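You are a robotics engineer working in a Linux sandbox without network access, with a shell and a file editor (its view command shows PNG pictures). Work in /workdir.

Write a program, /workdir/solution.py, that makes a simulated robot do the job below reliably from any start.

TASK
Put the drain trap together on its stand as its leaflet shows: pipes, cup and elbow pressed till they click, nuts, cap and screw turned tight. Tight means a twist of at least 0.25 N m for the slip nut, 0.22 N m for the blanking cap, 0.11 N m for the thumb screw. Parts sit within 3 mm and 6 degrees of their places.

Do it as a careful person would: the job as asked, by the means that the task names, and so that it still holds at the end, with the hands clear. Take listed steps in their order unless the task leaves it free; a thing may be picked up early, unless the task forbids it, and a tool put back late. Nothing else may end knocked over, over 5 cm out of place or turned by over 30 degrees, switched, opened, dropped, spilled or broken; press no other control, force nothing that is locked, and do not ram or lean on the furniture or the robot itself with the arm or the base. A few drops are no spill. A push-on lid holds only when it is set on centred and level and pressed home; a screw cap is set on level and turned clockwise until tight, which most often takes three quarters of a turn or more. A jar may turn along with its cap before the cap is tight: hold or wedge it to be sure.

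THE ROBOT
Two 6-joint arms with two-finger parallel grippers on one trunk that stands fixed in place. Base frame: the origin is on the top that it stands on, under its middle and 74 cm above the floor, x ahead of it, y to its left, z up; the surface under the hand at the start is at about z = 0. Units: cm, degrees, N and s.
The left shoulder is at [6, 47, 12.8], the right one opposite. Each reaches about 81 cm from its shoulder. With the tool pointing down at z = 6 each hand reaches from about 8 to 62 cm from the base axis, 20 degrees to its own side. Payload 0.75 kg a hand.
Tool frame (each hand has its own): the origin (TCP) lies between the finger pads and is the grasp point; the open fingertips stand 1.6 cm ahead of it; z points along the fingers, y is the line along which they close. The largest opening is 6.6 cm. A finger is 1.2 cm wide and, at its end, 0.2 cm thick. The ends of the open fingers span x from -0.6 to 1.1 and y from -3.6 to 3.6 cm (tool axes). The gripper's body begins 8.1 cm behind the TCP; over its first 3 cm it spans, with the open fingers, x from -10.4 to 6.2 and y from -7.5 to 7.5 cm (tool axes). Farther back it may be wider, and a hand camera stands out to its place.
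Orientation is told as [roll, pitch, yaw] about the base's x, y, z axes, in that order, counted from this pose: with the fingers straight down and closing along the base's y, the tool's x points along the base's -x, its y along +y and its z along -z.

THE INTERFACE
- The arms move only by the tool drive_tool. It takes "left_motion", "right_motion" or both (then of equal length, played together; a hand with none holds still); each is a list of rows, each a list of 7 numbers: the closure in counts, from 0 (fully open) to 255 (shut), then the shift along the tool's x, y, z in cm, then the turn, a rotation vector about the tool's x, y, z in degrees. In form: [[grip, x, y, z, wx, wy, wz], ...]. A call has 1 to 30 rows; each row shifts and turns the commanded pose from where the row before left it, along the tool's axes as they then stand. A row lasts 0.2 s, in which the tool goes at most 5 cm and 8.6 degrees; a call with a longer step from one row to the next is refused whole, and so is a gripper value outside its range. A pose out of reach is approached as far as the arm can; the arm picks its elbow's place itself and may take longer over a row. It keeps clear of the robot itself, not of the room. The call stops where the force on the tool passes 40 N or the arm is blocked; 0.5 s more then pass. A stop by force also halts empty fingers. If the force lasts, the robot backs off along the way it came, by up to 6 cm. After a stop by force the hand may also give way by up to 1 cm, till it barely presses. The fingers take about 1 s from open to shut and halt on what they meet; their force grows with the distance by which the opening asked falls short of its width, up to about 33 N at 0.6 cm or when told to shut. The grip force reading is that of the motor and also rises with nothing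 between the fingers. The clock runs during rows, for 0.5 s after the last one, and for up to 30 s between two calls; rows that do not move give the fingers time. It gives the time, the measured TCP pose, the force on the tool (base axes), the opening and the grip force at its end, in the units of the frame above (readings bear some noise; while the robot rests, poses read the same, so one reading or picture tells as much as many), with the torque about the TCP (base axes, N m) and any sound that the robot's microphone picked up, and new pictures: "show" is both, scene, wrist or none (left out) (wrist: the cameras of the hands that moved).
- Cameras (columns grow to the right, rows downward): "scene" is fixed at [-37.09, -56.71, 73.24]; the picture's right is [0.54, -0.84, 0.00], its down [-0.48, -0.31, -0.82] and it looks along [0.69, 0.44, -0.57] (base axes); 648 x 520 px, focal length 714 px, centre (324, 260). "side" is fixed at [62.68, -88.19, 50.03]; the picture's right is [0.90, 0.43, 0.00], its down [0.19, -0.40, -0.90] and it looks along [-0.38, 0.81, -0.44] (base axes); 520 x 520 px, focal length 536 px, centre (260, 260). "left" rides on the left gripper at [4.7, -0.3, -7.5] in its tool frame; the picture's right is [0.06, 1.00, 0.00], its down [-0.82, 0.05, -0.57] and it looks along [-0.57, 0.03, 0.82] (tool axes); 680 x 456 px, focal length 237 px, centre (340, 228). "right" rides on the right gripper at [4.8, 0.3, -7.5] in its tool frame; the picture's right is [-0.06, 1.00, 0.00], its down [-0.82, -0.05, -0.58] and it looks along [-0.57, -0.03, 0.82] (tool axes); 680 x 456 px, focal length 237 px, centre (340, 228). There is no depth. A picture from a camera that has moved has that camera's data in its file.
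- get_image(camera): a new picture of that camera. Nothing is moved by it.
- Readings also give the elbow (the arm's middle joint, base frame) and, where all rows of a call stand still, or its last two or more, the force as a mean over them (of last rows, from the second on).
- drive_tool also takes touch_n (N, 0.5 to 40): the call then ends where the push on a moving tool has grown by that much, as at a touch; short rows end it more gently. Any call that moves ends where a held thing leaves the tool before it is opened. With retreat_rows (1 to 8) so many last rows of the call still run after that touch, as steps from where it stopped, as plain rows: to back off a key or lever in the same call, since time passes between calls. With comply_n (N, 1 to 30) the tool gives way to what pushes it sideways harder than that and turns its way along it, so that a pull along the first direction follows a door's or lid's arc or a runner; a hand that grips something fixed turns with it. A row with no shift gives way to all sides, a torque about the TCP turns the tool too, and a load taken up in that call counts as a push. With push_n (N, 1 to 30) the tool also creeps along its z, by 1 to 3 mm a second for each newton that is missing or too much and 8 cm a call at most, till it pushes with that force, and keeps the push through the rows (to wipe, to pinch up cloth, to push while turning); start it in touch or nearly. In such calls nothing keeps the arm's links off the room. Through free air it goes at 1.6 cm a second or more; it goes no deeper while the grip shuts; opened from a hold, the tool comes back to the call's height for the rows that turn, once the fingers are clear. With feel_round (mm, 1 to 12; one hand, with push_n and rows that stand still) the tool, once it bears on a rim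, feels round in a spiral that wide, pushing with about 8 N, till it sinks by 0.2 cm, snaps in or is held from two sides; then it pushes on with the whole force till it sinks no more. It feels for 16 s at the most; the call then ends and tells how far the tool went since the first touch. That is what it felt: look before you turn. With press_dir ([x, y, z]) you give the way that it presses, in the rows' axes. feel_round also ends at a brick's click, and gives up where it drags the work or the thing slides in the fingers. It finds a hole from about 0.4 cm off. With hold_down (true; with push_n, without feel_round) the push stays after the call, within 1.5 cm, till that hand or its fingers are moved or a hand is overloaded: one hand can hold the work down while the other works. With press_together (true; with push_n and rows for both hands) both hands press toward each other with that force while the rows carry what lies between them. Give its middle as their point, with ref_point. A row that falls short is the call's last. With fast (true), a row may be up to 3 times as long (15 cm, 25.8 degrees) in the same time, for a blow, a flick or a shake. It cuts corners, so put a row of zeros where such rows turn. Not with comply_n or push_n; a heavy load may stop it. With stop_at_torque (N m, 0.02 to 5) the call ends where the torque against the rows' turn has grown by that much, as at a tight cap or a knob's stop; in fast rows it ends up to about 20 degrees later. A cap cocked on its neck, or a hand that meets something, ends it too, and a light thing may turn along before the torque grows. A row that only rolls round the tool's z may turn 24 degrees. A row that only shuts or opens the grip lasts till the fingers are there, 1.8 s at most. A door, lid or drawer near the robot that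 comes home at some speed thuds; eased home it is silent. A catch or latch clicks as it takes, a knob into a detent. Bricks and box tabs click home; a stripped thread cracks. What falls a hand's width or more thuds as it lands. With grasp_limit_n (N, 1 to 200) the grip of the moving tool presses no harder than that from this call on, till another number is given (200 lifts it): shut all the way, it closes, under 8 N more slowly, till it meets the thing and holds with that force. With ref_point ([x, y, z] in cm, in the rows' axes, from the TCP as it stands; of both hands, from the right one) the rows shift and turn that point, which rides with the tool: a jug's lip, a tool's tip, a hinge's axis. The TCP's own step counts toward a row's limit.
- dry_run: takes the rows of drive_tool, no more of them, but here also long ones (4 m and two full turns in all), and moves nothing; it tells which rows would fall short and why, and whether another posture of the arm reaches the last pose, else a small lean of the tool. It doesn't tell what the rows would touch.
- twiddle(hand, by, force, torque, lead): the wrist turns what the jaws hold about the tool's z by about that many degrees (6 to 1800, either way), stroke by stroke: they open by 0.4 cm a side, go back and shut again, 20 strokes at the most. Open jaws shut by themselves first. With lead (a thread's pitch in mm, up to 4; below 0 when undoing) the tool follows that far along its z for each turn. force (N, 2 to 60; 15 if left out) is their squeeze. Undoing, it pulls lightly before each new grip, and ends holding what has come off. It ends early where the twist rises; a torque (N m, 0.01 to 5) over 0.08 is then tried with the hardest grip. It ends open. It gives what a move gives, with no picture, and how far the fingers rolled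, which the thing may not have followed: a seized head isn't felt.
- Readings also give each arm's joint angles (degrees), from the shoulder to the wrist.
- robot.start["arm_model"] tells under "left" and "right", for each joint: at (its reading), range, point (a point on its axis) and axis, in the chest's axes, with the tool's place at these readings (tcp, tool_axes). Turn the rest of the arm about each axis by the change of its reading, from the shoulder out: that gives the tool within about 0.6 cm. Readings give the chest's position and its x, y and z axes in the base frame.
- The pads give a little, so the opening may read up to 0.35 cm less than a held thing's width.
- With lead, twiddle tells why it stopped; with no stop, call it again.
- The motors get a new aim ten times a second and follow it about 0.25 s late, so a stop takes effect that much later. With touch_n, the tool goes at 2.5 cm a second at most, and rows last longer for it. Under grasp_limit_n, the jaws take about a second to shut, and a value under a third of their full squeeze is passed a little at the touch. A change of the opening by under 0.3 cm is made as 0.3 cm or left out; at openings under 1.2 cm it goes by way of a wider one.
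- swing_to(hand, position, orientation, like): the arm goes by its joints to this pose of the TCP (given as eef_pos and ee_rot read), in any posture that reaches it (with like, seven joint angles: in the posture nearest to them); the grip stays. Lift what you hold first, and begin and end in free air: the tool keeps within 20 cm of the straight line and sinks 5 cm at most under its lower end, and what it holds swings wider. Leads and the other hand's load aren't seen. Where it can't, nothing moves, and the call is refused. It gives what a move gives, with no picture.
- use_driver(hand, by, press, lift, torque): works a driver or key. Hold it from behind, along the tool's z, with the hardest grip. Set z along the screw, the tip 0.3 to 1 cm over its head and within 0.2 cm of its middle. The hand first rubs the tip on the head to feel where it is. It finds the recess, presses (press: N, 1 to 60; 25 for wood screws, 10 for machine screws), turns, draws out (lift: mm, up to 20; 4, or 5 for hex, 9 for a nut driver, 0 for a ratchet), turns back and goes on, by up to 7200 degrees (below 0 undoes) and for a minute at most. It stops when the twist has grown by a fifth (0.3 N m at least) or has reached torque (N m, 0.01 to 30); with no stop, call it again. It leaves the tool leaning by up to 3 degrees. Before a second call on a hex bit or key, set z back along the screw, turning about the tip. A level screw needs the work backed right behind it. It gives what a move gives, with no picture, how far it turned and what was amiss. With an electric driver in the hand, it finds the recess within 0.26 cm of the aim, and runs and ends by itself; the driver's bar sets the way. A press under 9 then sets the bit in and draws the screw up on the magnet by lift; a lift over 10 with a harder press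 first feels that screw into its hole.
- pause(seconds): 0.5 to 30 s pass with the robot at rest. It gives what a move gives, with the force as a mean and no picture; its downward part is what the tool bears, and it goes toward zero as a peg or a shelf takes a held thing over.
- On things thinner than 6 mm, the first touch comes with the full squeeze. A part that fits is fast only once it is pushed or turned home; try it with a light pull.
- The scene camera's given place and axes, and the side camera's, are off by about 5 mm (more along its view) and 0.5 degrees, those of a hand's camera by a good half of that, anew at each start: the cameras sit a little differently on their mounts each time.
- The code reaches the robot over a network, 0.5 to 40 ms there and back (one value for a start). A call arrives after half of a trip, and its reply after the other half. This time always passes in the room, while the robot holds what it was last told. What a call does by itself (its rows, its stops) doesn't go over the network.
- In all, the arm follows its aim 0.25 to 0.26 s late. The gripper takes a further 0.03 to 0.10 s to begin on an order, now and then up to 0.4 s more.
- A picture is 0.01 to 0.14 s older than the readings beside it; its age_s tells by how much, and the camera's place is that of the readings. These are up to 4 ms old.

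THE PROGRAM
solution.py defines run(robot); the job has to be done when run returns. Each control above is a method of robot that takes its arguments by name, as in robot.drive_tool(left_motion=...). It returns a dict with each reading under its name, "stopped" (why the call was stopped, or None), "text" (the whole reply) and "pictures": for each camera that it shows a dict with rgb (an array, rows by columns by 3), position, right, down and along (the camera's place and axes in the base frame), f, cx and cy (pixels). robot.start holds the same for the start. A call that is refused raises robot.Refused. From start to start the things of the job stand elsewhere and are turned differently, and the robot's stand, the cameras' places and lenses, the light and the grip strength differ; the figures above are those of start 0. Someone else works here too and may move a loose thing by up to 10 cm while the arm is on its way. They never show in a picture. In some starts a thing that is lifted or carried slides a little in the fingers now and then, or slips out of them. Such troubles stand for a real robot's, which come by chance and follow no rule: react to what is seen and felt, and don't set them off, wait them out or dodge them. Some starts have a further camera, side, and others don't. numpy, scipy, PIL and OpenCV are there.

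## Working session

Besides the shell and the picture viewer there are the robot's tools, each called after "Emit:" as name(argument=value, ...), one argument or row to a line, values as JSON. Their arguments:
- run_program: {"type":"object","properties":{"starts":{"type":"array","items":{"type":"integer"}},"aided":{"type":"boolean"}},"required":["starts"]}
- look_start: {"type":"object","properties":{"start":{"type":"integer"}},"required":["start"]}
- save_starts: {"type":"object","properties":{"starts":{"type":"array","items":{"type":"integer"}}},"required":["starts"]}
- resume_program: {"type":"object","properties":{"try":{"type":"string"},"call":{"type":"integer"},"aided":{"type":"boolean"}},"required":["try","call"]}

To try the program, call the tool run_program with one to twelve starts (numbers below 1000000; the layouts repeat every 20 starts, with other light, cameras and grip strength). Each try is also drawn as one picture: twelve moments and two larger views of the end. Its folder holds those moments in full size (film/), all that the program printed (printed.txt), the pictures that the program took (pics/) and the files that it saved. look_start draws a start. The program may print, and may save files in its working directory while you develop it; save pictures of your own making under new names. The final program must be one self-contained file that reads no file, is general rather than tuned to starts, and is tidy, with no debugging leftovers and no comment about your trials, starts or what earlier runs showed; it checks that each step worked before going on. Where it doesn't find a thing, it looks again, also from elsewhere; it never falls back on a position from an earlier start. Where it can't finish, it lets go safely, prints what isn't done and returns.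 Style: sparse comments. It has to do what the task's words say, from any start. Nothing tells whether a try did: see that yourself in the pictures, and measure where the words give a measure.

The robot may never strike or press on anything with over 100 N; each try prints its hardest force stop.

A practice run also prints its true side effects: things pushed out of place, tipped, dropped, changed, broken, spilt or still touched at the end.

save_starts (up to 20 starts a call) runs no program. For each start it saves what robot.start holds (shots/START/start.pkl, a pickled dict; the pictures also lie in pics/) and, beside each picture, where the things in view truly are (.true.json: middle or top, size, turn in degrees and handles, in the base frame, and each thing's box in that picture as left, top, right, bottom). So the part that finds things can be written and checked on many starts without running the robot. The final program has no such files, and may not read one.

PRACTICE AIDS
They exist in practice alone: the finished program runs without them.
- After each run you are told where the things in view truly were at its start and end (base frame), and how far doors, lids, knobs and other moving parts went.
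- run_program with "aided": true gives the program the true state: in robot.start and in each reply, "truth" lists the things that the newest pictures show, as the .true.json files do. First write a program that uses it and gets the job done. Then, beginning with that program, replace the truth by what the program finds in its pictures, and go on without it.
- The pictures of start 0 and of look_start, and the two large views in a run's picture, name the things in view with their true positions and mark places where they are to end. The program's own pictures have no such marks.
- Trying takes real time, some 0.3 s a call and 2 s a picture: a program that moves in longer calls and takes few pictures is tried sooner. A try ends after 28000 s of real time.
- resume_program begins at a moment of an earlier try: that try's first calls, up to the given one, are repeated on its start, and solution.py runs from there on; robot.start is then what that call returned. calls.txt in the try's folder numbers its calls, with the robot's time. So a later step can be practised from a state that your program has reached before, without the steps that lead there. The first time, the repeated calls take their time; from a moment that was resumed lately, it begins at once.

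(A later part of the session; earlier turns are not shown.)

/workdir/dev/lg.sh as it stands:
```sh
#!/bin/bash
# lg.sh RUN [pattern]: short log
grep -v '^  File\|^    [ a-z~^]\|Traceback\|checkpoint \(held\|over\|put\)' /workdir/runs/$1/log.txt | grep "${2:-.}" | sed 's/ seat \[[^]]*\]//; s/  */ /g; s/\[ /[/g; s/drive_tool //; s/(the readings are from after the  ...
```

```bash
cd /workdir; cat src/l_fit.py
```

```text
# ---------------------------------------------------------------- fitting parts

PECKS = [np.zeros(3)] + [np.array([math.cos(a * DEG), math.sin(a * DEG), 0]) for a in (0, 180, 60, 240, 120, 300)]
GENTLE, PUSH, WRIST_FRICTION = 12, 9, 0.04


class Fitter(Handler):
    def at_stand(self, arm):
        self.park(self.other(arm))
        self.landmarks, self.host = STAND, None
        arm.loosen()

    def height(self, arm):
        return (arm.tool @ arm.held.in_hand)[2, 3] - arm.held.seat[2, 3]

    def over(self, arm, seat, height):
        """The tool pose that has the held part at a height over its seat."""
        return arm.leaned(shifted(seat, height * EZ) @ inv(arm.held.in_hand), apply(arm.held.in_hand, -arm.held.half * EZ))

    def hover(self, arm, seat, height):
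        arm.settle(self.over(arm, seat, height), 0.07, apply(arm.held.in_hand, -arm.held.half * EZ), (1, 1, 0.3))

    def size_up(self, arm, seat):
        """Holds the part beside its seat, where the camera sees both whole; gives the seat as it is seen."""
        part, host = arm.held, arm.held.host
        self.at_stand(arm)
        ahead, far = unit((seat @ inv(part.in_hand))[:3, 0] * [1, 1, 0]), 2.4 + 0.5 * part.radius
        options = [(self.over(arm, shifted(seat, far * (side * cross(EZ, ahead) - back * ahead)), part.lift + up), 0.25 * up + 1.5 * (1 - back))
                   for side in (-1, 1) for back in (1, 0.3) for up in (0.5, 2, 4)]
        tools = np.array([T for T, _ in options])
        joints = arm.inverse(tools)
        cost = [extra + 6 * apart(T, seat @ inv(part.in_hand))[1] for T, extra in options] + 3 * np.exp(-self.free(arm, joints, self.obstacles(arm)) / 0.7)
        self.travel(arm, tools[np.argmin(cost + 20 * (arm.room(joints) < 0))])
        arm.glide(arm.tool, rest=1)
        view = self.check_hold(arm)
        if not host:
            return seat
        blockers = SCREENS + STAND + self.part_solids([host]) + part.solids(arm.tool @ part.in_hand)
        fit = search([view], edges_for(host.shapes, blockers), host.T, spread((0.12, 0.12, 0.04), 0.4), 600, 2, 3)
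        note("host", host.name, view, fit, fit.T[:3, 3] - host.seat[:3, 3])
        if fit.score > 0.3:
            host.T, self.host = pose(np.r_[fit.T[:2, 3], host.T[2, 3]], host.T[:3, :3]), host
        return shifted(seat, (host.T[:3, 3] - host.seat[:3, 3]) * [1, 1, 0] * (fit.score > 0.3))

    def aim_over(self, arm, seat):
        part = arm.held
        self.travel(arm, self.over(arm, seat, part.lift + 0.2))
        for count in range(3):
            self.check_hold(arm, True)
            off = norm((apply(arm.tool @ part.in_hand, -part.half * EZ) - seat[:3, 3])[:2])
            self.hover(arm, seat, part.lift - 0.5)
            if count and off < 0.12:
                break

    def lower(self, arm, seat, goal, caught=0.55):
        """Takes the held part straight down to a height over its seat; gives how far it stays short."""
        for height in np.linspace(self.height(arm), goal, int(abs(self.height(arm) - goal) / 0.7) + 2)[1:]:
            reply = arm.glide(self.over(arm, seat, height), 0.5, rest=2, touching=height < arm.held.lift - 0.9)
            note("down", height, (arm.tool @ arm.held.in_hand)[:3, 3] - seat[:3, 3], arm.force)
            if reply["stopped"] or self.height(arm) > height + caught:
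                break
        return self.height(arm) - goal

    def peck(self, arm, seat, goal, radius):
        """Tries places round the seat till the held part gets past the rim, toward a height; gives the place where it did."""
        part = arm.held
        for way in PECKS:
            place = shifted(seat, radius * turns(2, arm.joints[0]) @ way)
            if way.any():
                height = max(self.height(arm), part.rim) + 0.4
                arm.glide(shifted(arm.tool, 0.5 * EZ), 0.5, rest=1)
                self.hover(arm, place, height)
            if self.lower(arm, place, goal) < 0.55 * (part.rim - goal):
                return place
        raise Trouble("the %s does not find its way in" % part.name)

    def press(self, arm, most):
        """Pushes straight down, harder step by step, till no joint is open; tells whether that came about."""
        start, sunk = arm.tool, 0
        for force in range(15, most + 1, 4):
            if self.ears.open and sunk > -0.9:
                arm.bear(shifted(start, sunk * EZ), force)
                sunk = min(arm.tool[2, 3] - start[2, 3], 0)
                note("pressed", force, untwist(arm.tool @ inv(start), apply(start, EZ)), arm.force, self.ears.open)
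        arm.bear(shifted(start, sunk * EZ), 0)
        note("eased", untwist(arm.tool @ inv(start), apply(start, EZ)), arm.force, self.ears.open)
        return not self.ears.open

    def push_in(self, arm, seat):
        """Presses the held part home, as hard as the fingers can without its sliding in them."""
        part = arm.held
        self.lower(arm, self.peck(arm, seat, part.rim - 0.65, 0.2), 0.15)
        self.ears.open += 1
        part.clicked = self.press(arm, 31)
        arm.loosen()
        return True

    def start_thread(self, arm, seat):
        """Sets the tip of the held screw into its hole. Where it stands on the rim, turning it lets it slide in."""
        place, way = self.peck(arm, seat, arm.held.rim - 0.7, 0.14), 1 if arm.q[5] < 0.5 else -1
        arm.fingers(0, GENTLE)
        touch = self.lower(arm, place, 0.1) + 0.1
        note("!touch", arm.held)
        for turn in np.arange(1, 6) * 32 * DEG:
            if self.height(arm) < max(min(touch - 0.25, 0.42), 0.3):
                break
            arm.glide(self.over(arm, place @ pose(R=turns(2, -way * turn)), 0.1), rest=1, touching=True)
            note("wiggle", touch, self.height(arm), arm.force)
        arm.fingers(0)
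        self.check_hold(arm, True)
        return self.height(arm) < 0.5

    def set_in(self, arm, seat):
        """Takes the held part from over its seat down into it; tells whether it got there."""
        part = arm.held
        if part.kind == "push":
            return self.push_in(arm, seat)
        if part.slender:
            return self.start_thread(arm, seat)
        if part.rim:
            return self.peck(arm, seat, part.start, 0.16) is not None
        goal = part.start - 0.1
        if part.sink:
            goal = part.start + 0.05 - part.half - apply(inv(part.in_hand), hand_balls(0)[0])[:, 2].min()
        if self.lower(arm, seat, goal) > 0.4 and part.kind != "ring":
            arm.feel_round(8)
        self.check_hold(arm, True)
        T = arm.tool @ part.in_hand
        off, tilt = norm(apply(T, -part.half * EZ)[:2] - part.seat[:2, 3]), angle(T[:3, 2], EZ)
        note("set", self.height(arm) - goal, off, tilt / DEG)
        return self.height(arm) - goal < part.leeway and off < 0.5 and tilt < 12 * DEG

    def put(self, part):
        """Fetches a part, sets it in its place, lets go and looks at how it sits."""
        grips = Grips(self, part)
        arm, seat = self.fetch(grips)
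        note("held", part)
        before = part.in_hand
        seat = self.size_up(arm, seat)
        if not alike(part, before, part.in_hand, 2) and np.isinf(grips.seat_costs(arm, inv(part.in_hand)[None], np.array([arm.gap + 0.1])).min()):
            raise Trouble("the %s has slid in the fingers" % part.name)
        self.aim_over(arm, seat)
        if not self.set_in(arm, seat):
            raise Trouble("the %s does not go in" % part.name)
        note("!down", part)
        arm.relax()
        part.T = shifted(seat, min(part.start, 1) * EZ)
        self.let_go(arm, part, 0.95 if part.sink else 1.2, part.lift - part.start + 2)
        if not self.review(part, self.look(arm)):
            raise Trouble("the %s does not sit in its place" % part.name)
        note("put", part)

    def spy(self, part, view, T):
        """Fits a part in a picture near a pose on the trap; fit.seen tells whether it is there."""
        scene = STAND + SCREENS + self.part_solids([part])
        edges_of = edges_for(part.shapes, scene + self.prepare(view).hidden_by)
        fits = [search([view], edges_of, T, spread((0.18, 0.18, 0.45), 3), 1500, 3)]
        if part.name == "pipe seal":
            shoulder = shifted(part.seat, (part.start - 1.4) * EZ)
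            hooked = [shoulder @ pose(R=turns(2, a) @ turns(1, tilt * DEG)) for a in np.arange(8) * math.pi / 4 for tilt in (8, 22)]
            fits = [refine([view], edges_of, start, spread(0.2, 5)) for start in hooked + [part.seat]]
        for fit in fits:
            fit.merit = evidence(part, fit, view, scene)
        fit = max(fits, key=lambda fit: fit.merit)
        fit.seen = fit.count > 20 and (fit.score > 0.3 and fit.merit > 2 or fit.score > 0.45 and part.colour not in VIVID and fit.merit > -4)
        note("spy", view.arm.name, part.name, view, fit, fit.merit, fit.T[:3, 3] - part.seat[:3, 3], angle(fit.T[:3, 2], EZ) / DEG)
        return fit

    def review(self, part, view=None):
        """Looks, if need be from several sides, whether a part is on its place, and notes what is found."""
        T, views, astray = shifted(part.seat, 0 if part.done else min(part.start, 1) * EZ), [], []
        T = T if part.T is None else pose(T[:3, 3], part.T[:3, :3] if len(part.spins) == 1 else None)
        part.T, part.placed = T, True
        for _ in range(3):
            views.append(view or self.sight(T[:3, 3], 13, (15, 40), views))
            fit, view = self.spy(part, views[-1], T), None
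            off, tilt = fit.T[:3, 3] - part.seat[:3, 3], angle(fit.T[:3, 2], EZ)
            high = 1.3 if part.torque else 0.45 if part.kind == "lay" else 0.9
            if fit.seen and (part.name == "pipe seal" or norm(off[:2]) < 0.5 + 0.2 * bool(part.sink) and off[2] < high and tilt < (25 if part.torque else 10) * DEG):
                part.T = fit.T
                return True
            astray += [fit.T] if fit.seen else []
            if len(astray) == 2:
                break
        part.T = astray[-1] if astray else None
        part.placed = part.clicked = part.done = False
        return False

    def from_above(self, part, G, opening, sweeping=False, spins=range(0, 360, 15)):
        """The arm and the spin of the grip G along a fitted part's axis, and how far that grip can turn on."""
        G, best = np.array([pose(R=turns(2, -a * DEG)) @ G for a in spins]), (np.inf,)
        solids = self.obstacles(but=[part] if sweeping else self.stack(part))
        for graze, arm in itertools.product((0, 0.3), self.arms):
            tools = [np.array([arm.leaned(T @ g) for g in G]) for T in (part.T, pose(part.seat[:3, 3], part.T[:3, :3]))]
            cost = np.maximum(*[rate(self, arm, T, np.full(len(G), opening), solids, None, graze) for T in tools])
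            cost += 20 * angle(tools[1][0, :3, 2], -part.T[:3, 2]) + 20 * graze
            roll = arm.inverse(tools[0])[:, 5]
            for first, n in itertools.product(range(len(G)), range(3, 18) if sweeping else (0,)):
                span = (first + np.arange(n + 1)) % len(G)
                value = cost[span].max() + (2.0 / n if sweeping else 0.1 * abs(roll[first] - arm.joints[5]))
                if roll[span[-1]] >= roll[first] and value < best[0]:
                    best = value, arm, G[first], n * 15
        if not np.isfinite(best[0]):
            raise Trouble("no hand reaches the %s from above" % part.name)
        return best[1:]

    def stack(self, part):
        """The parts that share an axis with this one, in the order in which they go on."""
        return [other for other in self.parts if norm((other.seat - part.seat)[:2, 3]) < 1]

    def come_down(self, arm, T, gap):
        """Brings the empty fingers to a pose on the trap from above."""
        self.at_stand(arm)
        arm.opening, arm.grip = gap, counts(gap)
        self.travel(arm, arm.leaned(shifted(T, 3.5 * EZ)))
        for back in (1.6, 0):
            self.look(arm)
            arm.settle(arm.leaned(shifted(T, back * EZ)), 0.08, 1.5 * EZ, (1, 1, 0.3))

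    def press_home(self, part):
        """Presses with the fingertips on the middle of a stack's top part, till the joints under it click."""
        height, gap, closing = part.top
        seat = shifted(part.seat, 0.35 * (part.kind == "thread" and not part.done) * EZ)
        part.T = pose(np.r_[part.T[:2, 3], seat[2, 3]], seat[:3, :3])
        arm, G, _ = self.from_above(part, pose((0, 0, height - part.half + 2.15), DOWN) @ pose((-0.33, 0, 0)), gap + 0.3)
        self.come_down(arm, part.T @ G, gap)
        if closing:
            arm.fingers(0, 10)
        for T in (part.T, seat):
            arm.glide(arm.leaned(shifted(T @ G, -0.7 * EZ)), 0.4, rest=1, touching=True)
        clicked = self.press(arm, 31)
        note("!home", part)
        self.let_go(arm, part, 0.8 * closing, 4)
        arm.loosen()
        if not self.review(part, self.look(arm)) or not clicked and part.T[2, 3] - seat[2, 3] > 0.3:
            raise Trouble("the %s does not click home" % part.name)
        return clicked

    def centre(self, part):
        """Nudges a ring that lies off its middle, with a fingertip on either side of it."""
        for count in range(4):
            off = (part.T[:3, 3] - part.host.T[:3, 3]) * [1, 1, 0]
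            note("centre", off, part)
            if norm(off) < 0.15 + 0.03 * count and angle(part.T[:3, 2], EZ) < 4.5 * DEG:
                return
            part.T = pose(part.T[:3, 3], turns(2, math.atan2(-off[0], off[1])))
            arm, G, _ = self.from_above(part, pose((0, 0, part.seat[2, 3] - part.T[2, 3] + 1.05), DOWN) @ pose((-0.33, 0, 0)), OPEN, spins=(0, 180))
            self.come_down(arm, shifted(part.T @ G, -0.3 * off), OPEN)
            arm.settle(arm.leaned(shifted(part.T @ G, -off)), 0.07, 1.5 * EZ, (1, 1, 0.3))
            arm.fingers(0, 4)
            note("caliper", arm.gap)
            self.let_go(arm, part, 1.2, 4)
            if not self.review(part, self.look(arm)):
                break
        raise Trouble("the %s does not lie in the middle" % part.name)

    def stroke(self, arm, part, sweep):
        """Turns the held part on by up to sweep degrees; tells whether it has come tight."""
        pieces, start = [(sweep, 200, PUSH)], arm.q[5]
        if part.slender:    # the cup gives under little side load, so the hand eases off often and grips hard only at the end
            pieces = [((sweep - 30) / (sweep // 75 + 1), GENTLE, PUSH)] * (sweep // 75 + 1) + [(30, 200, 4)]
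        for turn, squeeze, push in pieces:
            arm.bear(arm.tool, push, grasp_limit_n=squeeze)
            reply = arm.roll(turn, 12 if self.height(arm) > 0.45 or squeeze < 200 else 6, stop_at_torque=0.05 + 0.35 * part.torque)
            note("piece", (arm.q[5] - start) / DEG, self.height(arm), arm.force, arm.twist, self.ears.open)
            if reply["stopped"] or self.ears.open or part.slender and self.height(arm) < -0.6:
                break
        note("!stroke", part)
        tight = not self.ears.open and (reply["stopped"] or arm.twist > 0.8 * part.torque) and self.snug(arm, part)
        arm.relax()
        return tight

    def snug(self, arm, part):
        """Turns on in small steps with the hardest grip, till the twist is well over what the part needs."""
        twists, count, need = [], 4 if part.slender else 2, WRIST_FRICTION + part.torque
        while len(twists) < 14 and arm.room(arm.joints) > -3 * DEG and not self.ears.open:
            arm.roll(*[1.5 if part.slender or max(twists, default=0) < 0.8 * part.torque else 0.7] * 2, grasp_limit_n=200)
            twists.append(arm.twist)
            if sum(twists[-count:]) / count > need + 0.25 * part.torque + 0.01:
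                break
        note("snug", np.array(twists))
        return np.convolve(twists + [0], np.ones(count + 1) / (count + 1)).max() > need or sum(twists[-count:]) / count > need + 0.25 * part.torque

    def tighten(self, part):
        F, width, depth = part.holds[0]
        play, rise, squeeze = (0.07, 0.25, GENTLE) if part.slender else (0.2, 1.3, 200)
        part.T, opening = shifted(part.seat, np.clip(part.T[:3, 3] - part.seat[:3, 3], (-play, -play, 0), (play, play, rise))), min(width + 1.3, OPEN)
        arm, G, sweep = self.from_above(part, F @ pose((0, 0, depth + 0.35 * part.slender), DOWN), opening, True)
        self.at_stand(arm)
        self.grab(arm, part, G, width, opening, squeeze)
        for _ in range(int((1000 if part.slender else 2400) / sweep) + 3):
            start = arm.q[5]
            tight = self.stroke(arm, part, sweep)
            part.T, arm.held = pose((arm.tool @ inv(G))[:3, 3]), None
            arm.fingers(min(arm.gap + 1.1, OPEN))
            if tight or self.ears.open:
                break
            part.T = shifted(part.seat, 0.1 * EZ) if part.slender else part.T
            arm.roll((start - arm.aim[5]) / DEG, 20)
            arm.loosen()
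            fit = self.watch(arm, part, spread(0.07, 0.5) if part.slender else spread(0.15, 1.5))
            if fit.score > 0.2:
                part.T = pose(fit.T[:3, 3])
            note("turning", part)
            arm.settle(arm.leaned(part.T @ G), 0.15 - 0.05 * part.slender, tries=3)
            arm.relax()
            arm.fingers(0, squeeze)
            if abs(arm.gap - width) > 0.6:
                raise Trouble("the fingers missed the " + part.name)
            arm.hold(part, inv(arm.tool) @ part.T)
        self.let_go(arm, part, 0, part.lift + 1)
        arm.loosen()
        seated = self.review(part, self.look(arm))
        note("tight", part)
        if not tight or not seated or part.T[2, 3] - part.seat[2, 3] > 0.45 + 0.25 * part.slender:
            raise Trouble("the %s does not come down tight" % part.name)
```

```bash
cd /workdir; cat src/m_job.py
```

```text
# ---------------------------------------------------------------- the job

class Job(Fitter):
    def steps(self):
        """The leaflet's order. Both nuts go on before either is turned, as they take the seals down."""
        washer, long_pipe, short_pipe, cap, seal, other_seal, nut, other_nut, cup, elbow, gasket, flange, screw, dome = self.parts
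        return [(self.place, washer), (self.click, long_pipe), (self.click, short_pipe), (self.screw_on, cap), (self.place, seal),
                (self.place, other_seal), (self.place, nut), (self.place, other_nut), (self.screw_on, nut), (self.screw_on, other_nut),
                (self.click, cup), (self.click, elbow), (self.lay_true, gasket), (self.place, flange), (self.screw_on, screw), (self.place, dome)]

    def empty_hands(self, but=None):
        for arm in self.arms:
            if arm.held and arm.held is not but:
                self.lay_down(Grips(self, arm.held), arm)

    def place(self, part):
        if part.placed:
            return
        if all(arm.held is not part for arm in self.arms):
            if part.T is None:
                self.survey()
            self.choose_twin(part)
            if part.T is None and self.review(part):
                return
            if part.T is None:
                raise Trouble("the %s is not to be found" % part.name)
        self.put(part)

    def choose_twin(self, part):
        """Of two like parts, the inlet gets the one that lies on its side."""
        for twin in self.parts:
            if twin.name == part.name and twin is not part and not twin.placed and twin.T is not None:
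                if part.T is None or (twin.T[1, 3] - part.T[1, 3]) * (part.seat[1, 3] - twin.seat[1, 3]) > 0:
                    part.T, twin.T = twin.T, part.T

    def click(self, part):
        self.place(part)
        if not part.clicked:
            self.ears.open = max(self.ears.open, 1)
            self.press_home(part)
        part.T, part.done = pose(part.seat[:3, 3], turns(2, math.atan2(part.T[1, 0], part.T[0, 0]))), True

    def screw_on(self, part):
        self.place(part)
        self.tighten(part)
        part.T, part.done = part.seat.copy(), True

    def lay_true(self, part):
        self.place(part)
        self.centre(part)
        part.T, part.done = pose(np.r_[part.T[:2, 3], part.seat[2, 3]]), True

    def audit(self):
        """Looks whether the top part of each stack is still there."""
        self.ears.alarm, self.landmarks, self.host = False, STAND, None
        for base in self.parts[:3]:
            for part in reversed(self.stack(base)):
                if part.placed:
                    T = part.T
                    if self.review(part):
                        part.T = T if part.done else part.T
                        break

    def secure(self, near):
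        """Presses the push fits home again after one was heard to give, first those near the last work."""
        self.empty_hands()
        for pipe in sorted(self.parts[1:3], key=lambda pipe: norm((pipe.seat - near.seat)[:2, 3])):
            for part in reversed(self.stack(pipe)):
                if self.ears.open and part.placed and part.top:
                    T = part.T
                    if self.review(part):
                        self.press_home(part)
                        part.T = T if part.done else part.T
                        break
        self.ears.open = 0

    def recover(self, count):
        for arm in sorted(self.arms, key=lambda arm: bool(arm.held)):
            self.withdraw(arm)
        if count % 3 == 0:
            self.empty_hands()
            self.ears.alarm = True

    def work(self):
        """Always takes the first step that is still open, and tries it again where it fails."""
        failures, failed, part = {part: 0 for part in self.parts}, None, self.parts[0]
        while True:
            try:
                if failed:
                    self.recover(failures[failed])
                if self.ears.alarm:
                    self.audit()
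                if self.ears.open:
                    self.secure(part)
                step, part = next(((step, part) for step, part in self.steps() if not (part.placed if step == self.place else part.done)), (None, None))
                if not step:
                    return
                self.empty_hands(but=part)
                step(part)
                note("step", part)
                failed = None
            except (Trouble, self.robot.Refused) as trouble:
                print("Trouble: %s." % trouble)
                failed = part
                note("TROUBLE", str(trouble), failed)
                failures[failed] += 1
                if failures[failed] > 12:
                    raise Trouble("the %s could not be fitted" % failed.name)
                if failures[failed] % 4 == 0 and not failed.placed:
                    failed.T = None

    def stand_clear(self):
        for arm in self.arms:
            try:
                self.withdraw(arm)
                if arm.held:
                    self.lay_down(Grips(self, arm.held), arm)
                self.park(arm)
            except (Trouble, self.robot.Refused) as trouble:
                print("While standing clear: %s." % trouble)


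def run(robot):
    job = Job(robot)
    try:
        job.find_stand()
        job.work()
    except Trouble as trouble:
        print("Stopped: %s. Not done: %s." % (trouble, ", ".join(part.name for part in job.parts if not part.finished())))
    job.stand_clear()
```

```bash
cd /workdir; cat src/g_arm.py; cat dev/tr.py
```

```text
# ---------------------------------------------------------------- one arm

FRICTION = np.array([0.16, 1.09, 0.41, 0.14, 0.22, 0.22]) * DEG
SAG = np.array([0, 0.028, 0.0134, 0.036, 0.0187, 0]) * DEG      # for each cm of the hand's lever
STIFFNESS = np.array([4300, 26500, 22700, 1000, 3700, 1000])    # N cm / rad
WANDER = np.r_[np.ones(3) * 0.05, np.ones(3) * 0.12 * DEG]
OPEN, REACH = 6.6, 59.8


def read_pose(reply, hand):
    roll, pitch, yaw = np.array(reply[hand + "_ee_rot"]) * DEG
    return pose(reply[hand + "_eef_pos"], turns(2, yaw) @ turns(1, pitch) @ turns(0, roll) @ DOWN)


def counts(gap):
    return float(np.clip(255 * (1 - gap / OPEN), 0, 255))


class Ears:
    """Counts the push fits that are heard to be open, and notes when something has fallen."""

    def __init__(self):
        self.open, self.alarm = 0, False

    def hear(self, reply):
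        for sound in re.findall(r"snap|pop|thud|crack", " ".join(re.findall(r"heard: (.*)", reply["text"]))):
            self.open = max(self.open + (sound == "pop") - (sound == "snap"), 0)
            self.alarm |= sound in ("thud", "crack")
        return reply


class Arm:
    """Drives one arm in the stand's frame, and learns from its camera how its readings are off."""

    def __init__(self, robot, name, ears):
        self.robot, self.name, self.ears, self.side = robot, name, ears, 1 if name == "left" else -1
        start = robot.start
        self.shoulder = np.round(np.add(start["chest position"], start["arm_model"][name]["point"][1]), 1)
        self.take(start)
        self.reset_aim()
        self.grip, self.opening, self.held, self.width = counts(self.gap), OPEN, None, 0.0
        self.given_mount = inv(self.read) @ View(start["pictures"][name]).T
        self.mount, self.mount_spread = self.given_mount, spread(0.25, 0.25)
        # joint zeros, the shoulder's place, and a lasting and a passing error of the tool
        self.state = np.r_[np.zeros(6), self.shoulder, np.zeros(12)]
        self.doubt = np.diag(np.r_[np.array([1.2, 1, 1, 2.5, 2.5, 2.5]) * DEG, 1.4, 1.4, 0.3, 0.1, 0.1, 0.1, np.ones(3) * 0.3 * DEG, WANDER] ** 2)
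        self.seen_at, self.wood = self.read, None

    def take(self, reply):
        self.read = read_pose(reply, self.name)
        self.q = solve(self.shoulder, self.read)
        self.gap, self.angles = reply[self.name + "_finger_gap"], list(reply[self.name + "_joint angles"])
        self.force = np.array(reply.get(self.name + "_mean force", reply[self.name + "_wrist_force"]))
        self.twist = float(-self.read[:3, 2] @ reply[self.name + "_torque"])

    def hold(self, part, in_hand):
        self.held, self.width, part.in_hand = part, self.gap, in_hand

    @property
    def joints(self):
        return self.q + self.state[:6]

    @property
    def tool(self):
        return self.forward(self.joints)

    def tip(self):
        d = self.state[9:15] + self.state[15:]
        return pose(d[:3], rot(d[3:]))

    def forward(self, joints):
        return chain(self.state[6:9], joints)[0] @ self.tip()

    def inverse(self, T):
        return solve(self.state[6:9], T @ inv(self.tip()))

    def room(self, joints):
        """How far the joints are from their limits; below zero they are out of reach."""
        q = joints - self.state[:6]
        return np.minimum(q - LIMITS[:, 0], LIMITS[:, 1] - q).min(-1)

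    def within_reach(self, T):
        wrist = apply(T, (0, 0, -WRIST)) - self.state[6:9]
        return shifted(T, wrist * (min(1, REACH / norm(wrist)) - 1))

    def leaned(self, T, point=(0, 0, 1)):
        """The pose T, leaning about a point of the tool as far as it takes to be within reach."""
        centre = apply(T, point)
        axis = unit(cross(apply(T, (0, 0, -WRIST)) - centre, self.state[6:9] - centre))
        for lean in np.arange(0, 30, 0.5) * DEG:
            L = twist(np.r_[0, 0, 0, axis * lean], centre) @ T
            if norm(apply(L, (0, 0, -WRIST)) - self.state[6:9]) < REACH:
                break
        return L

    def learn_mount(self, picture):
        view = View(picture, self.mount)
        view.gap = self.gap
        fit = search([view], finger_edges, np.eye(4), self.mount_spread)
        if fit.score > 0.45:
            self.mount, self.mount_spread = inv(fit.T) @ self.mount, fit.C + spread(0.02, 0.03)

    def look(self, landmarks, blockers, picture=None):
        """A picture whose camera pose is fitted to the landmarks; view.sure is the quality of that fit."""
        picture = picture or self.ears.hear(self.robot.get_image(camera=self.name))["pictures"][self.name]
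        self.read = View(picture).T @ inv(self.given_mount)
        self.q = solve(self.shoulder, self.read)
        way, turn = apart(self.read, self.seen_at)
        self.seen_at, keep = self.read, math.exp(-way / 10 - turn / 0.5)
        fade = np.r_[np.ones(15), np.ones(6) * keep]
        fade_in = np.r_[np.ones(6) * 0.03 * DEG, np.zeros(9), WANDER] ** 2 * (1.1 - keep * keep)
        self.state, self.doubt = self.state * fade, self.doubt * np.outer(fade, fade) + np.diag(fade_in)
        tool = self.tool
        view, centre = hand_view(picture, self.mount, tool, self.gap), pose(tool[:3, 3])
        axes = np.kron(np.eye(2), tool[:3, :3])
        F = np.hstack([jacobian(self.state[6:9], self.joints), np.eye(6)[:, :3], axes, axes])
        C = F @ self.doubt @ F.T
        rough = np.trace(C[3:, 3:]) > (1.2 * DEG) ** 2

        def edges_of(_, T):
            return view.edges(place_all(landmarks, T @ inv(centre)), place_all(blockers, T @ inv(centre)) + near, 4.0)

        near = place(self.held.shapes, tool @ self.held.in_hand) if self.held else []
        fit = search([view], edges_of, centre, C + spread(0.05, 0.2), 8000 if rough else 600, 6 if rough else 2)
        view.picture, view.sure = picture, fit.score if fit.count > 25 else 0.0
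        if view.sure > (0.42 if rough else 0.3):
            before = np.linalg.inv(C + spread(0.05, 0.2))
            d = untwist(inv(fit.T @ inv(centre)), tool[:3, 3])
            gained = np.linalg.inv(fit.C) - before
            mix = self.doubt @ F.T @ np.linalg.inv(np.eye(6) + gained @ C)
            self.state = self.state + mix @ np.linalg.solve(fit.C, d)
            self.doubt = self.doubt - mix @ gained @ F @ self.doubt
            for _ in range(2):
                rest = untwist(twist(F @ mix @ np.linalg.solve(fit.C, d), tool[:3, 3]) @ tool @ inv(self.tool), tool[:3, 3])
                self.state = self.state + self.doubt @ F.T @ np.linalg.solve(F @ self.doubt @ F.T, rest)
            view.T = self.tool @ self.mount
        return view

    def loosen(self, times=1):
        """Allows for the stand's having been pushed or turned a little."""
        B = np.zeros((len(self.state), 3))
        B[6, 0] = B[7, 1] = 0.12
        B[[0, 6, 7], 2] = np.array([1, -self.state[7], self.state[6]]) * 0.3 * DEG
        self.doubt = self.doubt + times ** 2 * B @ B.T

    def send(self, rows, **options):
        for i in range(0, len(rows), 30):
            reply = self.robot.drive_tool(**{self.name + "_motion": np.array(rows[i:i + 30], float).tolist()}, **options)
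            self.take(self.ears.hear(reply))
            lost = self.held and ("left the tool" in reply["text"] or self.gap < 0.4 * self.width)
            if lost or reply["stopped"] or "push_n" in options:
                self.reset_aim()
                break
        if lost:
            part, self.held = self.held, None
            part.T = part.T if part.placed else None
            raise Trouble("the %s has slipped out of the fingers" % part.name)
        return reply

    def reset_aim(self):
        self.aim, self.slack, self.adrift = self.q.copy(), np.zeros(6), True

    def poise(self, q, push=0):
        """The aim that holds the joints at q against the arm's weight, and pushes down with that force."""
        return q + self.slack + SAG * levers(self.shoulder, q, -8) - push * levers(self.shoulder, q, 1) / STIFFNESS

    def fix_aim(self):
        """After a stop the commanded pose is known only roughly; a swing to it makes it exact again."""
        if self.adrift:
            self.slack = np.zeros(6)
            aim = self.poise(self.q)
            T = chain(self.shoulder, aim)[0]
            R = T[:3, :3] @ DOWN
            angles = math.atan2(R[2, 1], R[2, 2]), -math.asin(R[2, 0]), math.atan2(R[1, 0], R[0, 0])
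            try:
                reply = self.robot.swing_to(hand=self.name, position=T[:3, 3].tolist(), orientation=[a / DEG for a in angles], like=self.angles)
            except self.robot.Refused:
                return
            self.take(self.ears.hear(reply))
            self.aim, self.adrift = self.q.copy() if reply["stopped"] else aim, bool(reply["stopped"])

    def rows(self, aims):
        rows = []
        poses = chain(self.shoulder, np.vstack([self.aim, aims]))[0]
        for A, B in zip(poses, poses[1:]):
            step = inv(A) @ B
            d = np.r_[step[:3, 3], rotvec(step[:3, :3]) / DEG]
            n = int(max(norm(d[:3]) / 4.9, norm(d[3:]) / 8.5)) + 1
            rows += [[self.grip, *(rot(-i / n * d[3:] * DEG) @ d[:3] / n), *(d[3:] / n)] for i in range(n)]
        self.aim = aims[-1]
        return rows

    def follow(self, path, rest=0, touching=False, **options):
        """Drives through joint angles, a row each, leading every joint by its friction."""
        path = np.asarray(path) - self.state[:6]
        lead, aims, was = self.aim - self.poise(self.q), [], self.q
        for step, aim in zip(np.diff(path, axis=0, prepend=[was]), self.poise(path)):
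            lead = np.clip(lead + step * FRICTION / (0.06 * DEG), -FRICTION, FRICTION)
            aims.append(aim + lead)
        reply = self.send(self.rows(np.array(aims)) + [[self.grip] + [0] * 6] * rest, **options)
        if touching or reply["stopped"]:
            return reply
        lag = self.aim - self.poise(self.q)
        moved = ((self.q - was) * lead > 0) & (np.abs(self.q - was) > 0.15 * DEG) & (np.abs(lead) > 0.9 * FRICTION)
        amiss = lag - np.where(moved, lead, np.clip(lag, -FRICTION, FRICTION))
        most = (2 if self.adrift else 0.7) * DEG
        self.slack = np.clip(self.slack + np.where(np.abs(amiss) > FRICTION, 0.7, 0.4) * amiss, -most, most)
        return reply

    def line(self, T, step=1.5):
        """Joint angles along the straight way to T, eased in and out."""
        now = self.tool
        way, turn = apart(now, T)
        n = int(max(way / step, turn / (5 * DEG))) + 2
        d = untwist(T @ inv(now), now[:3, 3])
        return self.inverse(np.array([twist(d * s, now[:3, 3]) @ now for s in eased(n)]))

    def glide(self, T, step=1.5, **options):
        path = self.line(T, step)
        if self.room(path).min() < -4 * DEG:
            raise Trouble("out of reach")
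        return self.follow(path, **options)

    def settle(self, T, within=0.1, point=(0, 0, 0), scale=(1, 1, 1), tries=4):
        """Glides till a point of the tool is near its place."""
        for _ in range(tries):
            off = norm((apply(T, point) - apply(self.tool, point)) * scale)
            if off < within and apart(T, self.tool)[1] < 1.2 * DEG:
                break
            self.glide(T, rest=1)
        return norm((apply(T, point) - apply(self.tool, point)) * scale)

    def roll(self, degrees, step, **options):
        count = max(math.ceil(abs(degrees) / step), 1)
        self.aim = self.aim + [0, 0, 0, 0, 0, degrees * DEG]
        return self.send([[self.grip, 0, 0, 0, 0, 0, degrees / count]] * count + [[self.grip] + [0] * 6] * 2, **options)

    def bear(self, T, push, **options):
        """Keeps the pose T and pushes down by the joints that carry the force, so that the hand does not tilt."""
        aim = self.poise(self.inverse(T) - self.state[:6], push)
        return self.send(self.rows(np.linspace(self.aim, aim, int(np.abs(aim - self.aim).max() / (0.6 * DEG)) + 2)[1:]), **options)

    def relax(self):
        self.bear(self.tool, 0)

    def feel_round(self, force):
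        self.send([[self.grip] + [0] * 6] * 12, push_n=force, press_dir=(-self.tool[2, :3]).tolist(), feel_round=3)
        self.fix_aim()

    def fingers(self, gap, limit=200):
        self.grip = counts(gap)
        return self.send([[self.grip] + [0] * 6] * 2, grasp_limit_n=limit)


def eased(n):
    s = np.arange(1, n + 1) / n
    return s - 0.7 * np.sin(2 * math.pi * s) / (2 * math.pi)
"""tr.py RUN a b : calls with sounds and the truth of the stack"""
import sys,pickle,numpy as np,glob,json
def load(p):
    f=open(p,'rb');o=[]
    while 1:
        try:o.append(pickle.load(f))
        except Exception:return o
run,a,b=sys.argv[1],int(sys.argv[2]),int(sys.argv[3]);allc=len(sys.argv)>4
T=load(f'/workdir/runs/{run}/truth.pkl');C=load(f'/workdir/runs/{run}/calls.pkl')
s=int(run.split('start')[1])%20;c0={0:(27.3,-5.5),11:(27.3,-5.5),5:(32.3,-.5)}.get(s,(32.3,4.5) if s in(6,10,18,19) else (32.3,-5.5))
ev=[]
for n,t,th in T:
    if a<=n<=b:
        d={x[0]:x for x in th};o=''
        for k in('trap stand','long pipe','waste cup','waste gasket','waste flange','thumb screw','strainer dome','short pipe','outlet elbow'):
            if k in d and (d[k][1][2]>9 or k=='trap stand'): x=d[k];o+=' %s(%.1f %.1f %.1f y%.0f t%s)'%(k.split()[1][:4],x[1][0]-c0[0],x[1][1]-c0[1],x[1][2],x[2],x[3])
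        ev.append((n,'T'+o))
for c in C:
    if a<=c['n']<=b and (c['text'] or allc):
        h=[l for l in c['text'].split('\n') if 'heard' in l or 'stopped' in l]
        ev.append((c['n'],'%s r%d p%s o%s F%s M%s g%.2f %s'%(c['h'][0],c['rows'],np.round(np.subtract(c['eef_pos'],[*c0,0]),2),c['ee_rot'],c['mean force'] or c['wrist_force'],c['torque'],c['finger_gap'],' '.join(h)[:60])))
last=None
for n,e in sorted(ev):
    if e!=last: print(n,e)
    last=e
```

```bash
cd /workdir; for s in 18 7; do echo == $s; dev/lg.sh 038_start$s 'step done\|heard:\|TROUBLE\|piece\|snug\|pressed\|eased\|wiggle' 170 | awk '/step done.*flange/{f=1} f' | head -75; done
```

```text
== 18
== step done waste flange at t 1486 cpu 101
 #1045 t1566 : heard: pop, pop
 #1046 t1567 : heard: snap, snap
 #1060 t1583 : heard: pop
#1062 piece 56.04 0.40 [1.92 -3.45 7.77] 0.00 1
#1068 TRUE TROUBLE the thumb screw does not come down tight thumb screw [-0.5 1.1 20.7] tilt 0 yaw 140.00 believed [0.04 1.02 20.62] tilt 0
#1082 pressed 15 [0.04 0.09 -0.08] [0.2 -0. 0.2] [2.9 -6.7 18.5] 1
#1083 pressed 19 [0.01 0.22 -0.09] [0.4 0.1 0.2] [0.2 0.5 13.3] 1
#1084 pressed 23 [0.05 0.23 -0.14] [0.5 0.1 0.2] [-2. 2. 18.] 1
#1085 pressed 27 [0.04 0.26 -0.14] [0.5 0.1 0.2] [0. -1.1 22.6] 1
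#1086 pressed 31 [0.04 0.21 -0.12] [0.2 -0.1 0.2] [1.8 -2.8 5.8] 1
#1087 eased [0.04 0.18 0.11] [-0. -0.2 0.2] [-1.7 2.2 -3.8] 1
#1104 pressed 15 [0.01 -0.21 0.03] [-0.4 -0.4 -0.2] [0.3 0.1 8.3] 1
 #1105 t1638 : heard: snap
#1105 pressed 19 [0.07 -0.06 0.02] [0. -0.6 -0.2] [-1.9 -2. 12.2] 0
 #1106 t1639 : heard: pop
#1106 eased [0.03 -0.06 0.31] [-0. -0.5 -0.1] [-5.5 -8.8 -5. ] 1
#1120 piece 55.90 0.18 [4.91 -7.8 10.88] 0.04 0
#1122 piece 111.95 0.07 [4.32 -7.53 11.51] 0.02 0
#1124 piece 167.86 0.05 [3.2 -5.62 9.91] -0.02 0
#1126 piece 223.90 -0.03 [2.43 -4.36 8.12] 0.03 0
#1128 piece 253.51 0.02 [0.24 -0.78 2.05] 0.04 0
#1140 piece 56.20 0.01 [-1.56 2.42 0.73] 0.06 0
#1142 piece 112.49 -0.04 [1.88 -3.47 6.53] 0.06 0
#1144 piece 168.55 -0.07 [-0.62 1.02 2.68] 0.03 0
#1146 piece 224.40 -0.11 [-0.61 0.37 2.57] 0.08 0
#1148 piece 254.41 -0.06 [-0.42 0.2 -0.15] 0.03 0
#1160 piece 56.34 -0.01 [2.23 -3.63 7.21] 0.02 0
#1162 piece 112.44 -0.13 [1.72 -3.13 6.44] 0.05 0
#1164 piece 168.55 -0.17 [2.34 -3.23 7.64] 0.06 0
#1166 piece 224.71 -0.42 [5. -8.4 11.53] 0.03 0
#1168 piece 254.56 -0.41 [1.01 -2.24 3.11] 0.04 0
#1179 piece 55.94 -0.21 [-2.75 4.74 0.6 ] 0.03 0
#1181 piece 112.07 -0.55 [1.63 -3.43 6.53] -0.01 0
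#1183 piece 168.11 -0.80 [0.31 -0.2 4.02] 0.06 0
#1194 piece 56.09 -0.09 [4.61 -7.44 11.44] -0.00 0
#1196 piece 112.04 -0.16 [2.51 -3.37 7.85] 0.00 0
#1198 piece 167.98 -0.36 [4.69 -6.46 11.07] 0.02 0
#1200 piece 224.13 -0.61 [3.2 -4.53 7.86] 0.06 0
#1212 piece 55.87 -0.13 [2.66 -4.77 9.59] 0.03 0
#1214 piece 111.96 -0.16 [3.81 -5.62 10.98] 0.04 0
#1216 piece 167.58 -0.19 [3.08 -4.57 9.49] 0.02 0
#1218 piece 223.16 -0.23 [0.09 -0.57 4.59] 0.03 0
#1220 piece 252.59 -0.25 [6.49 -10.87 11.69] 0.06 0
#1235 TRUE TROUBLE the thumb screw does not come down tight thumb screw [-0.5 1.2 20.2] tilt 0 yaw -53.00 believed [-0.15 1.15 20.53] tilt 4
#1251 piece 56.00 -0.03 [-4.83 6.34 -0.11] 0.03 0
 #1252 t1841 : heard: snap
 #1253 t1843 : heard: pop
#1253 piece 112.07 -0.38 [3.71 -6.63 9.16] 0.07 1
#1259 TRUE TROUBLE the thumb screw does not come down tight thumb screw [-0.5 1.3 20.2] tilt 0 yaw -112.00 believed [-0.1 1.08 20.16] tilt 1
#1284 pressed 15 [-0. -0.03 -0.25] [0.2 0. -0. ] [5.6 -10.7 19.8] 1
#1285 pressed 19 [-0.02 0.02 -0.25] [0. -0. -0.] [6.7 -9.5 22.1] 1
#1286 pressed 23 [-0.04 0.15 -0.25] [0.1 -0.2 -0. ] [2.8 -5.6 21.9] 1
#1287 pressed 27 [-0.01 0.08 -0.29] [-0. -0.3 -0.1] [5.4 -11.9 29.3] 1
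#1288 pressed 31 [-0.12 0.23 -0.29] [0.2 -0.3 -0.1] [0.9 -4.2 30.9] 1
 #1289 t1891 : heard: snap
#1289 eased [-0.11 0.22 -0.24] [0.1 0. -0. ] [-2.8 3.8 -3.2] 0
 #1302 t1914 : heard: pop
#1303 piece 56.12 0.03 [-4.58 6.82 -0.05] 0.05 1
 #1306 t1920 : heard: snap
 #1311 t1925 : heard: pop
#1313 piece 56.34 -0.33 [2.05 -3.31 5.59] 0.05 1
#1319 TRUE TROUBLE the thumb screw does not come down tight thumb screw [-0.5 1.2 20.2] tilt 0 yaw 160.00 believed [0.07 1.03 20.12] tilt 2
#1336 pressed 15 [-0.06 0.08 -0.36] [0.4 -0.1 -0. ] [6.4 -9.6 18.3] 1
#1337 pressed 19 [-0.07 0.1 -0.37] [0.2 -0.2 -0. ] [3.1 -5.3 20.3] 1
#1338 pressed 23 [-0.09 0.15 -0.36] [-0. -0.3 -0. ] [5.7 -9.4 27.7] 1
#1339 pressed 27 [-0.09 0.14 -0.37] [-0.1 -0.4 -0. ] [5.7 -11.4 32.3] 1
#1340 pressed 31 [-0.11 0.16 -0.38] [-0. -0.4 -0. ] [2.8 -3.9 30.1] 1
 #1341 t1957 : heard: snap
#1341 eased [-0.12 0.13 -0.33] [0.1 -0.1 -0. ] [-4. 5.6 -3.6] 0
 #1352 t1969 : heard: pop
#1353 piece 55.97 -0.09 [-1.86 3.26 1.44] 0.02 1
 #1356 t1975 : heard: snap
 #1362 t1982 : heard: pop
#1363 piece 55.91 -0.39 [4.35 -6.56 10.76] 0.03 1
== 7
== step done waste flange at t 1475 cpu 89
#1043 wiggle 0.32 0.38 [-7.1 -12.8 -7.2]
#1044 wiggle 0.32 0.44 [-6. -9.3 -4.9]
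#1045 wiggle 0.32 0.35 [-7.9 -11.4 -6.1]
 #1046 t1572 : heard: pop
#1046 wiggle 0.32 0.07 [0.7 1.7 4.4]
#1063 piece 55.79 0.04 [3.32 4.6 10.71] 0.01 1
#1069 TRUE TROUBLE the thumb screw does not come down tight thumb screw [-0.2 1.1 20.7] tilt 0 yaw -160.00 believed [-0.07 1.1 20.48] tilt 2
#1087 pressed 15 [-0.18 0.14 -0.01] [0.5 0.5 -0. ] [5.8 9.4 18.4] 1
#1088 pressed 19 [-0.24 0.17 0.01] [0.7 0.8 0.2] [0.8 0.1 15.4] 1
#1089 pressed 23 [-0.22 0.08 -0.05] [0.5 0.9 0.2] [-3.3 -7.7 11.6] 1
#1090 pressed 27 [-0.17 0.03 -0.06] [0.6 1. 0.1] [8.5 7.7 29.5] 1
#1091 pressed 31 [-0.09 0.01 -0.08] [0.8 0.9 -0.1] [8.7 8.4 35.6] 1
#1092 eased [0.09 -0.02 0.18] [0.4 -0.1 -0.1] [-3.9 -9.3 -6.5] 1
#1107 pressed 15 [-0.02 -0.01 -0.01] [0.5 0.6 -0.2] [4.8 2. 16.1] 1
#1108 pressed 19 [-0.03 -0.03 -0. ] [0.8 0.5 -0.2] [5.7 2. 18.9] 1
#1109 pressed 23 [-0.04 -0.04 -0. ] [0.8 0.5 -0.3] [8.8 5.2 24.7] 1
#1110 pressed 27 [-0.05 -0.06 0. ] [0.9 0.6 -0.4] [6. 1.9 25.1] 1
#1111 pressed 31 [-0.06 -0.07 -0. ] [0.9 0.8 -0.4] [9. 4.2 30.1] 1
 #1112 t1641 : heard: pop
#1112 eased [-0.05 -0.24 0.07] [-0. 0.2 -0.2] [0.8 0.8 -1.3] 2
 #1113 t1642 : heard: snap
#1127 piece 56.10 0.18 [-0.46 -2.05 4.21] 0.01 0
#1129 piece 112.24 0.20 [-0.76 -1.5 6.3 ] 0.00 0
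#1131 piece 168.33 0.12 [0.72 1.03 5.08] -0.01 0
#1133 piece 224.60 0.04 [0.3 0.12 6. ] 0.02 0
#1135 piece 254.33 0.01 [4.73 8.05 9.52] -0.03 0
#1146 piece 55.99 0.07 [-1.86 -3.57 0.23] -0.02 0
#1148 piece 112.16 -0.01 [5.13 7.91 10.81] 0.04 0
#1150 piece 168.05 -0.10 [5.68 8.28 11.72] 0.03 0
#1152 piece 224.06 -0.09 [-0.42 -1.95 3.52] 0.01 0
#1154 piece 253.86 -0.05 [-0.86 -2.72 -0.43] 0.02 0
#1165 piece 55.87 -0.02 [-3.87 -7.38 0.08] 0.01 0
#1167 piece 111.71 -0.07 [1.02 0.39 3.09] 0.02 0
#1169 piece 167.47 -0.11 [1.25 -0.48 3.42] 0.01 0
#1171 piece 223.42 -0.12 [-1.84 -4.47 1.07] -0.03 0
#1173 piece 252.95 -0.12 [0.86 0.42 1.76] -0.01 0
#1185 piece 55.79 0.00 [1.71 1.29 5.34] 0.04 0
#1187 piece 111.92 -0.03 [-1.92 -5.21 2.67] -0.00 0
#1189 piece 168.22 -0.14 [3.09 3.75 7.7 ] -0.01 0
#1191 piece 224.19 -0.20 [-2.78 -4.95 0.73] 0.03 0
#1193 piece 254.24 -0.22 [-4.64 -8.3 -0.36] 0.01 0
 #1197 t1754 : heard: pop
#1205 piece 55.97 0.00 [-0.11 -0.44 4.72] 0.01 1
#1211 TRUE TROUBLE the thumb screw does not come down tight thumb screw [-0.3 1.2 20.6] tilt 0 yaw -131.00 believed [-0.14 1.05 20.48] tilt 1
#1229 pressed 15 [-0.29 0.09 -0.02] [0.2 0.8 0.3] [-1.3 -3.6 6.4] 1
#1230 pressed 19 [-0.36 0.17 -0.04] [0.4 1. 0.4] [-1.3 -4.1 10.8] 1
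 #1231 t1786 : heard: snap
#1231 pressed 23 [-0.29 0.1 -0.19] [0.3 1.3 0.3] [-1.6 -5.5 12.2] 0
#1232 eased [0.01 -0.04 -0.22] [-0. 0.5 0.1] [1.6 1. -0.7] 0
#1246 piece 55.96 0.01 [4.73 6.53 12.83] 0.02 0
#1248 piece 111.95 -0.06 [-1.88 -3.49 4.14] 0.02 0
#1250 piece 167.85 -0.10 [-0.78 -2.84 5.04] 0.00 0
#1252 piece 224.00 -0.13 [-1.14 -2.4 3.61] 0.00 0
#1254 piece 253.63 -0.16 [2.06 2.74 3.55] 0.02 0
#1266 piece 55.89 -0.16 [-1.61 -4.12 2.39] 0.01 0
#1268 piece 111.77 -0.20 [-0.69 -2.72 3.39] 0.01 0
#1270 piece 167.58 -0.40 [6.81 10.39 15.32] 0.01 0
#1272 piece 223.69 -0.53 [-1.38 -2.91 1.15] 0.04 0
#1274 piece 253.24 -0.55 [3.45 5.31 4.24] -0.01 0
#1284 piece 55.90 -0.16 [-5.56 -10.16 -0.01] 0.06 0
#1286 piece 111.96 -0.19 [-1.54 -4.34 1.24] 0.02 0
#1288 piece 168.18 -0.28 [1.74 1.01 6.5 ] 0.00 0
#1290 piece 223.99 -0.39 [4.94 8.19 12.84] 0.04 0
#1292 piece 253.79 -0.36 [3.64 5.8 4.27] 0.04 0
#1303 piece 56.18 -0.19 [4.88 7.52 12.84] 0.03 0
#1305 piece 112.09 -0.28 [3.12 4.15 8.72] -0.01 0
#1307 piece 168.36 -0.49 [7.04 9.77 14.76] 0.03 0
#1309 piece 224.40 -0.57 [-1.3 -3.4 3.27] 0.04 0
#1311 piece 254.42 -0.59 [0.18 -1.64 1.19] 0.01 0
#1321 piece 56.18 -0.10 [1.08 0.66 6.14] 0.04 0
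#1323 piece 112.33 -0.23 [-2.75 -5.45 0.66] 0.07 0
#1325 piece 168.40 -0.28 [-2.54 -6.13 2.21] 0.07 0
#1327 piece 224.67 -0.45 [-1.94 -3.92 3.19] 0.03 0
#1329 piece 254.69 -0.47 [1.55 2.4 2.52] 0.05 0
```

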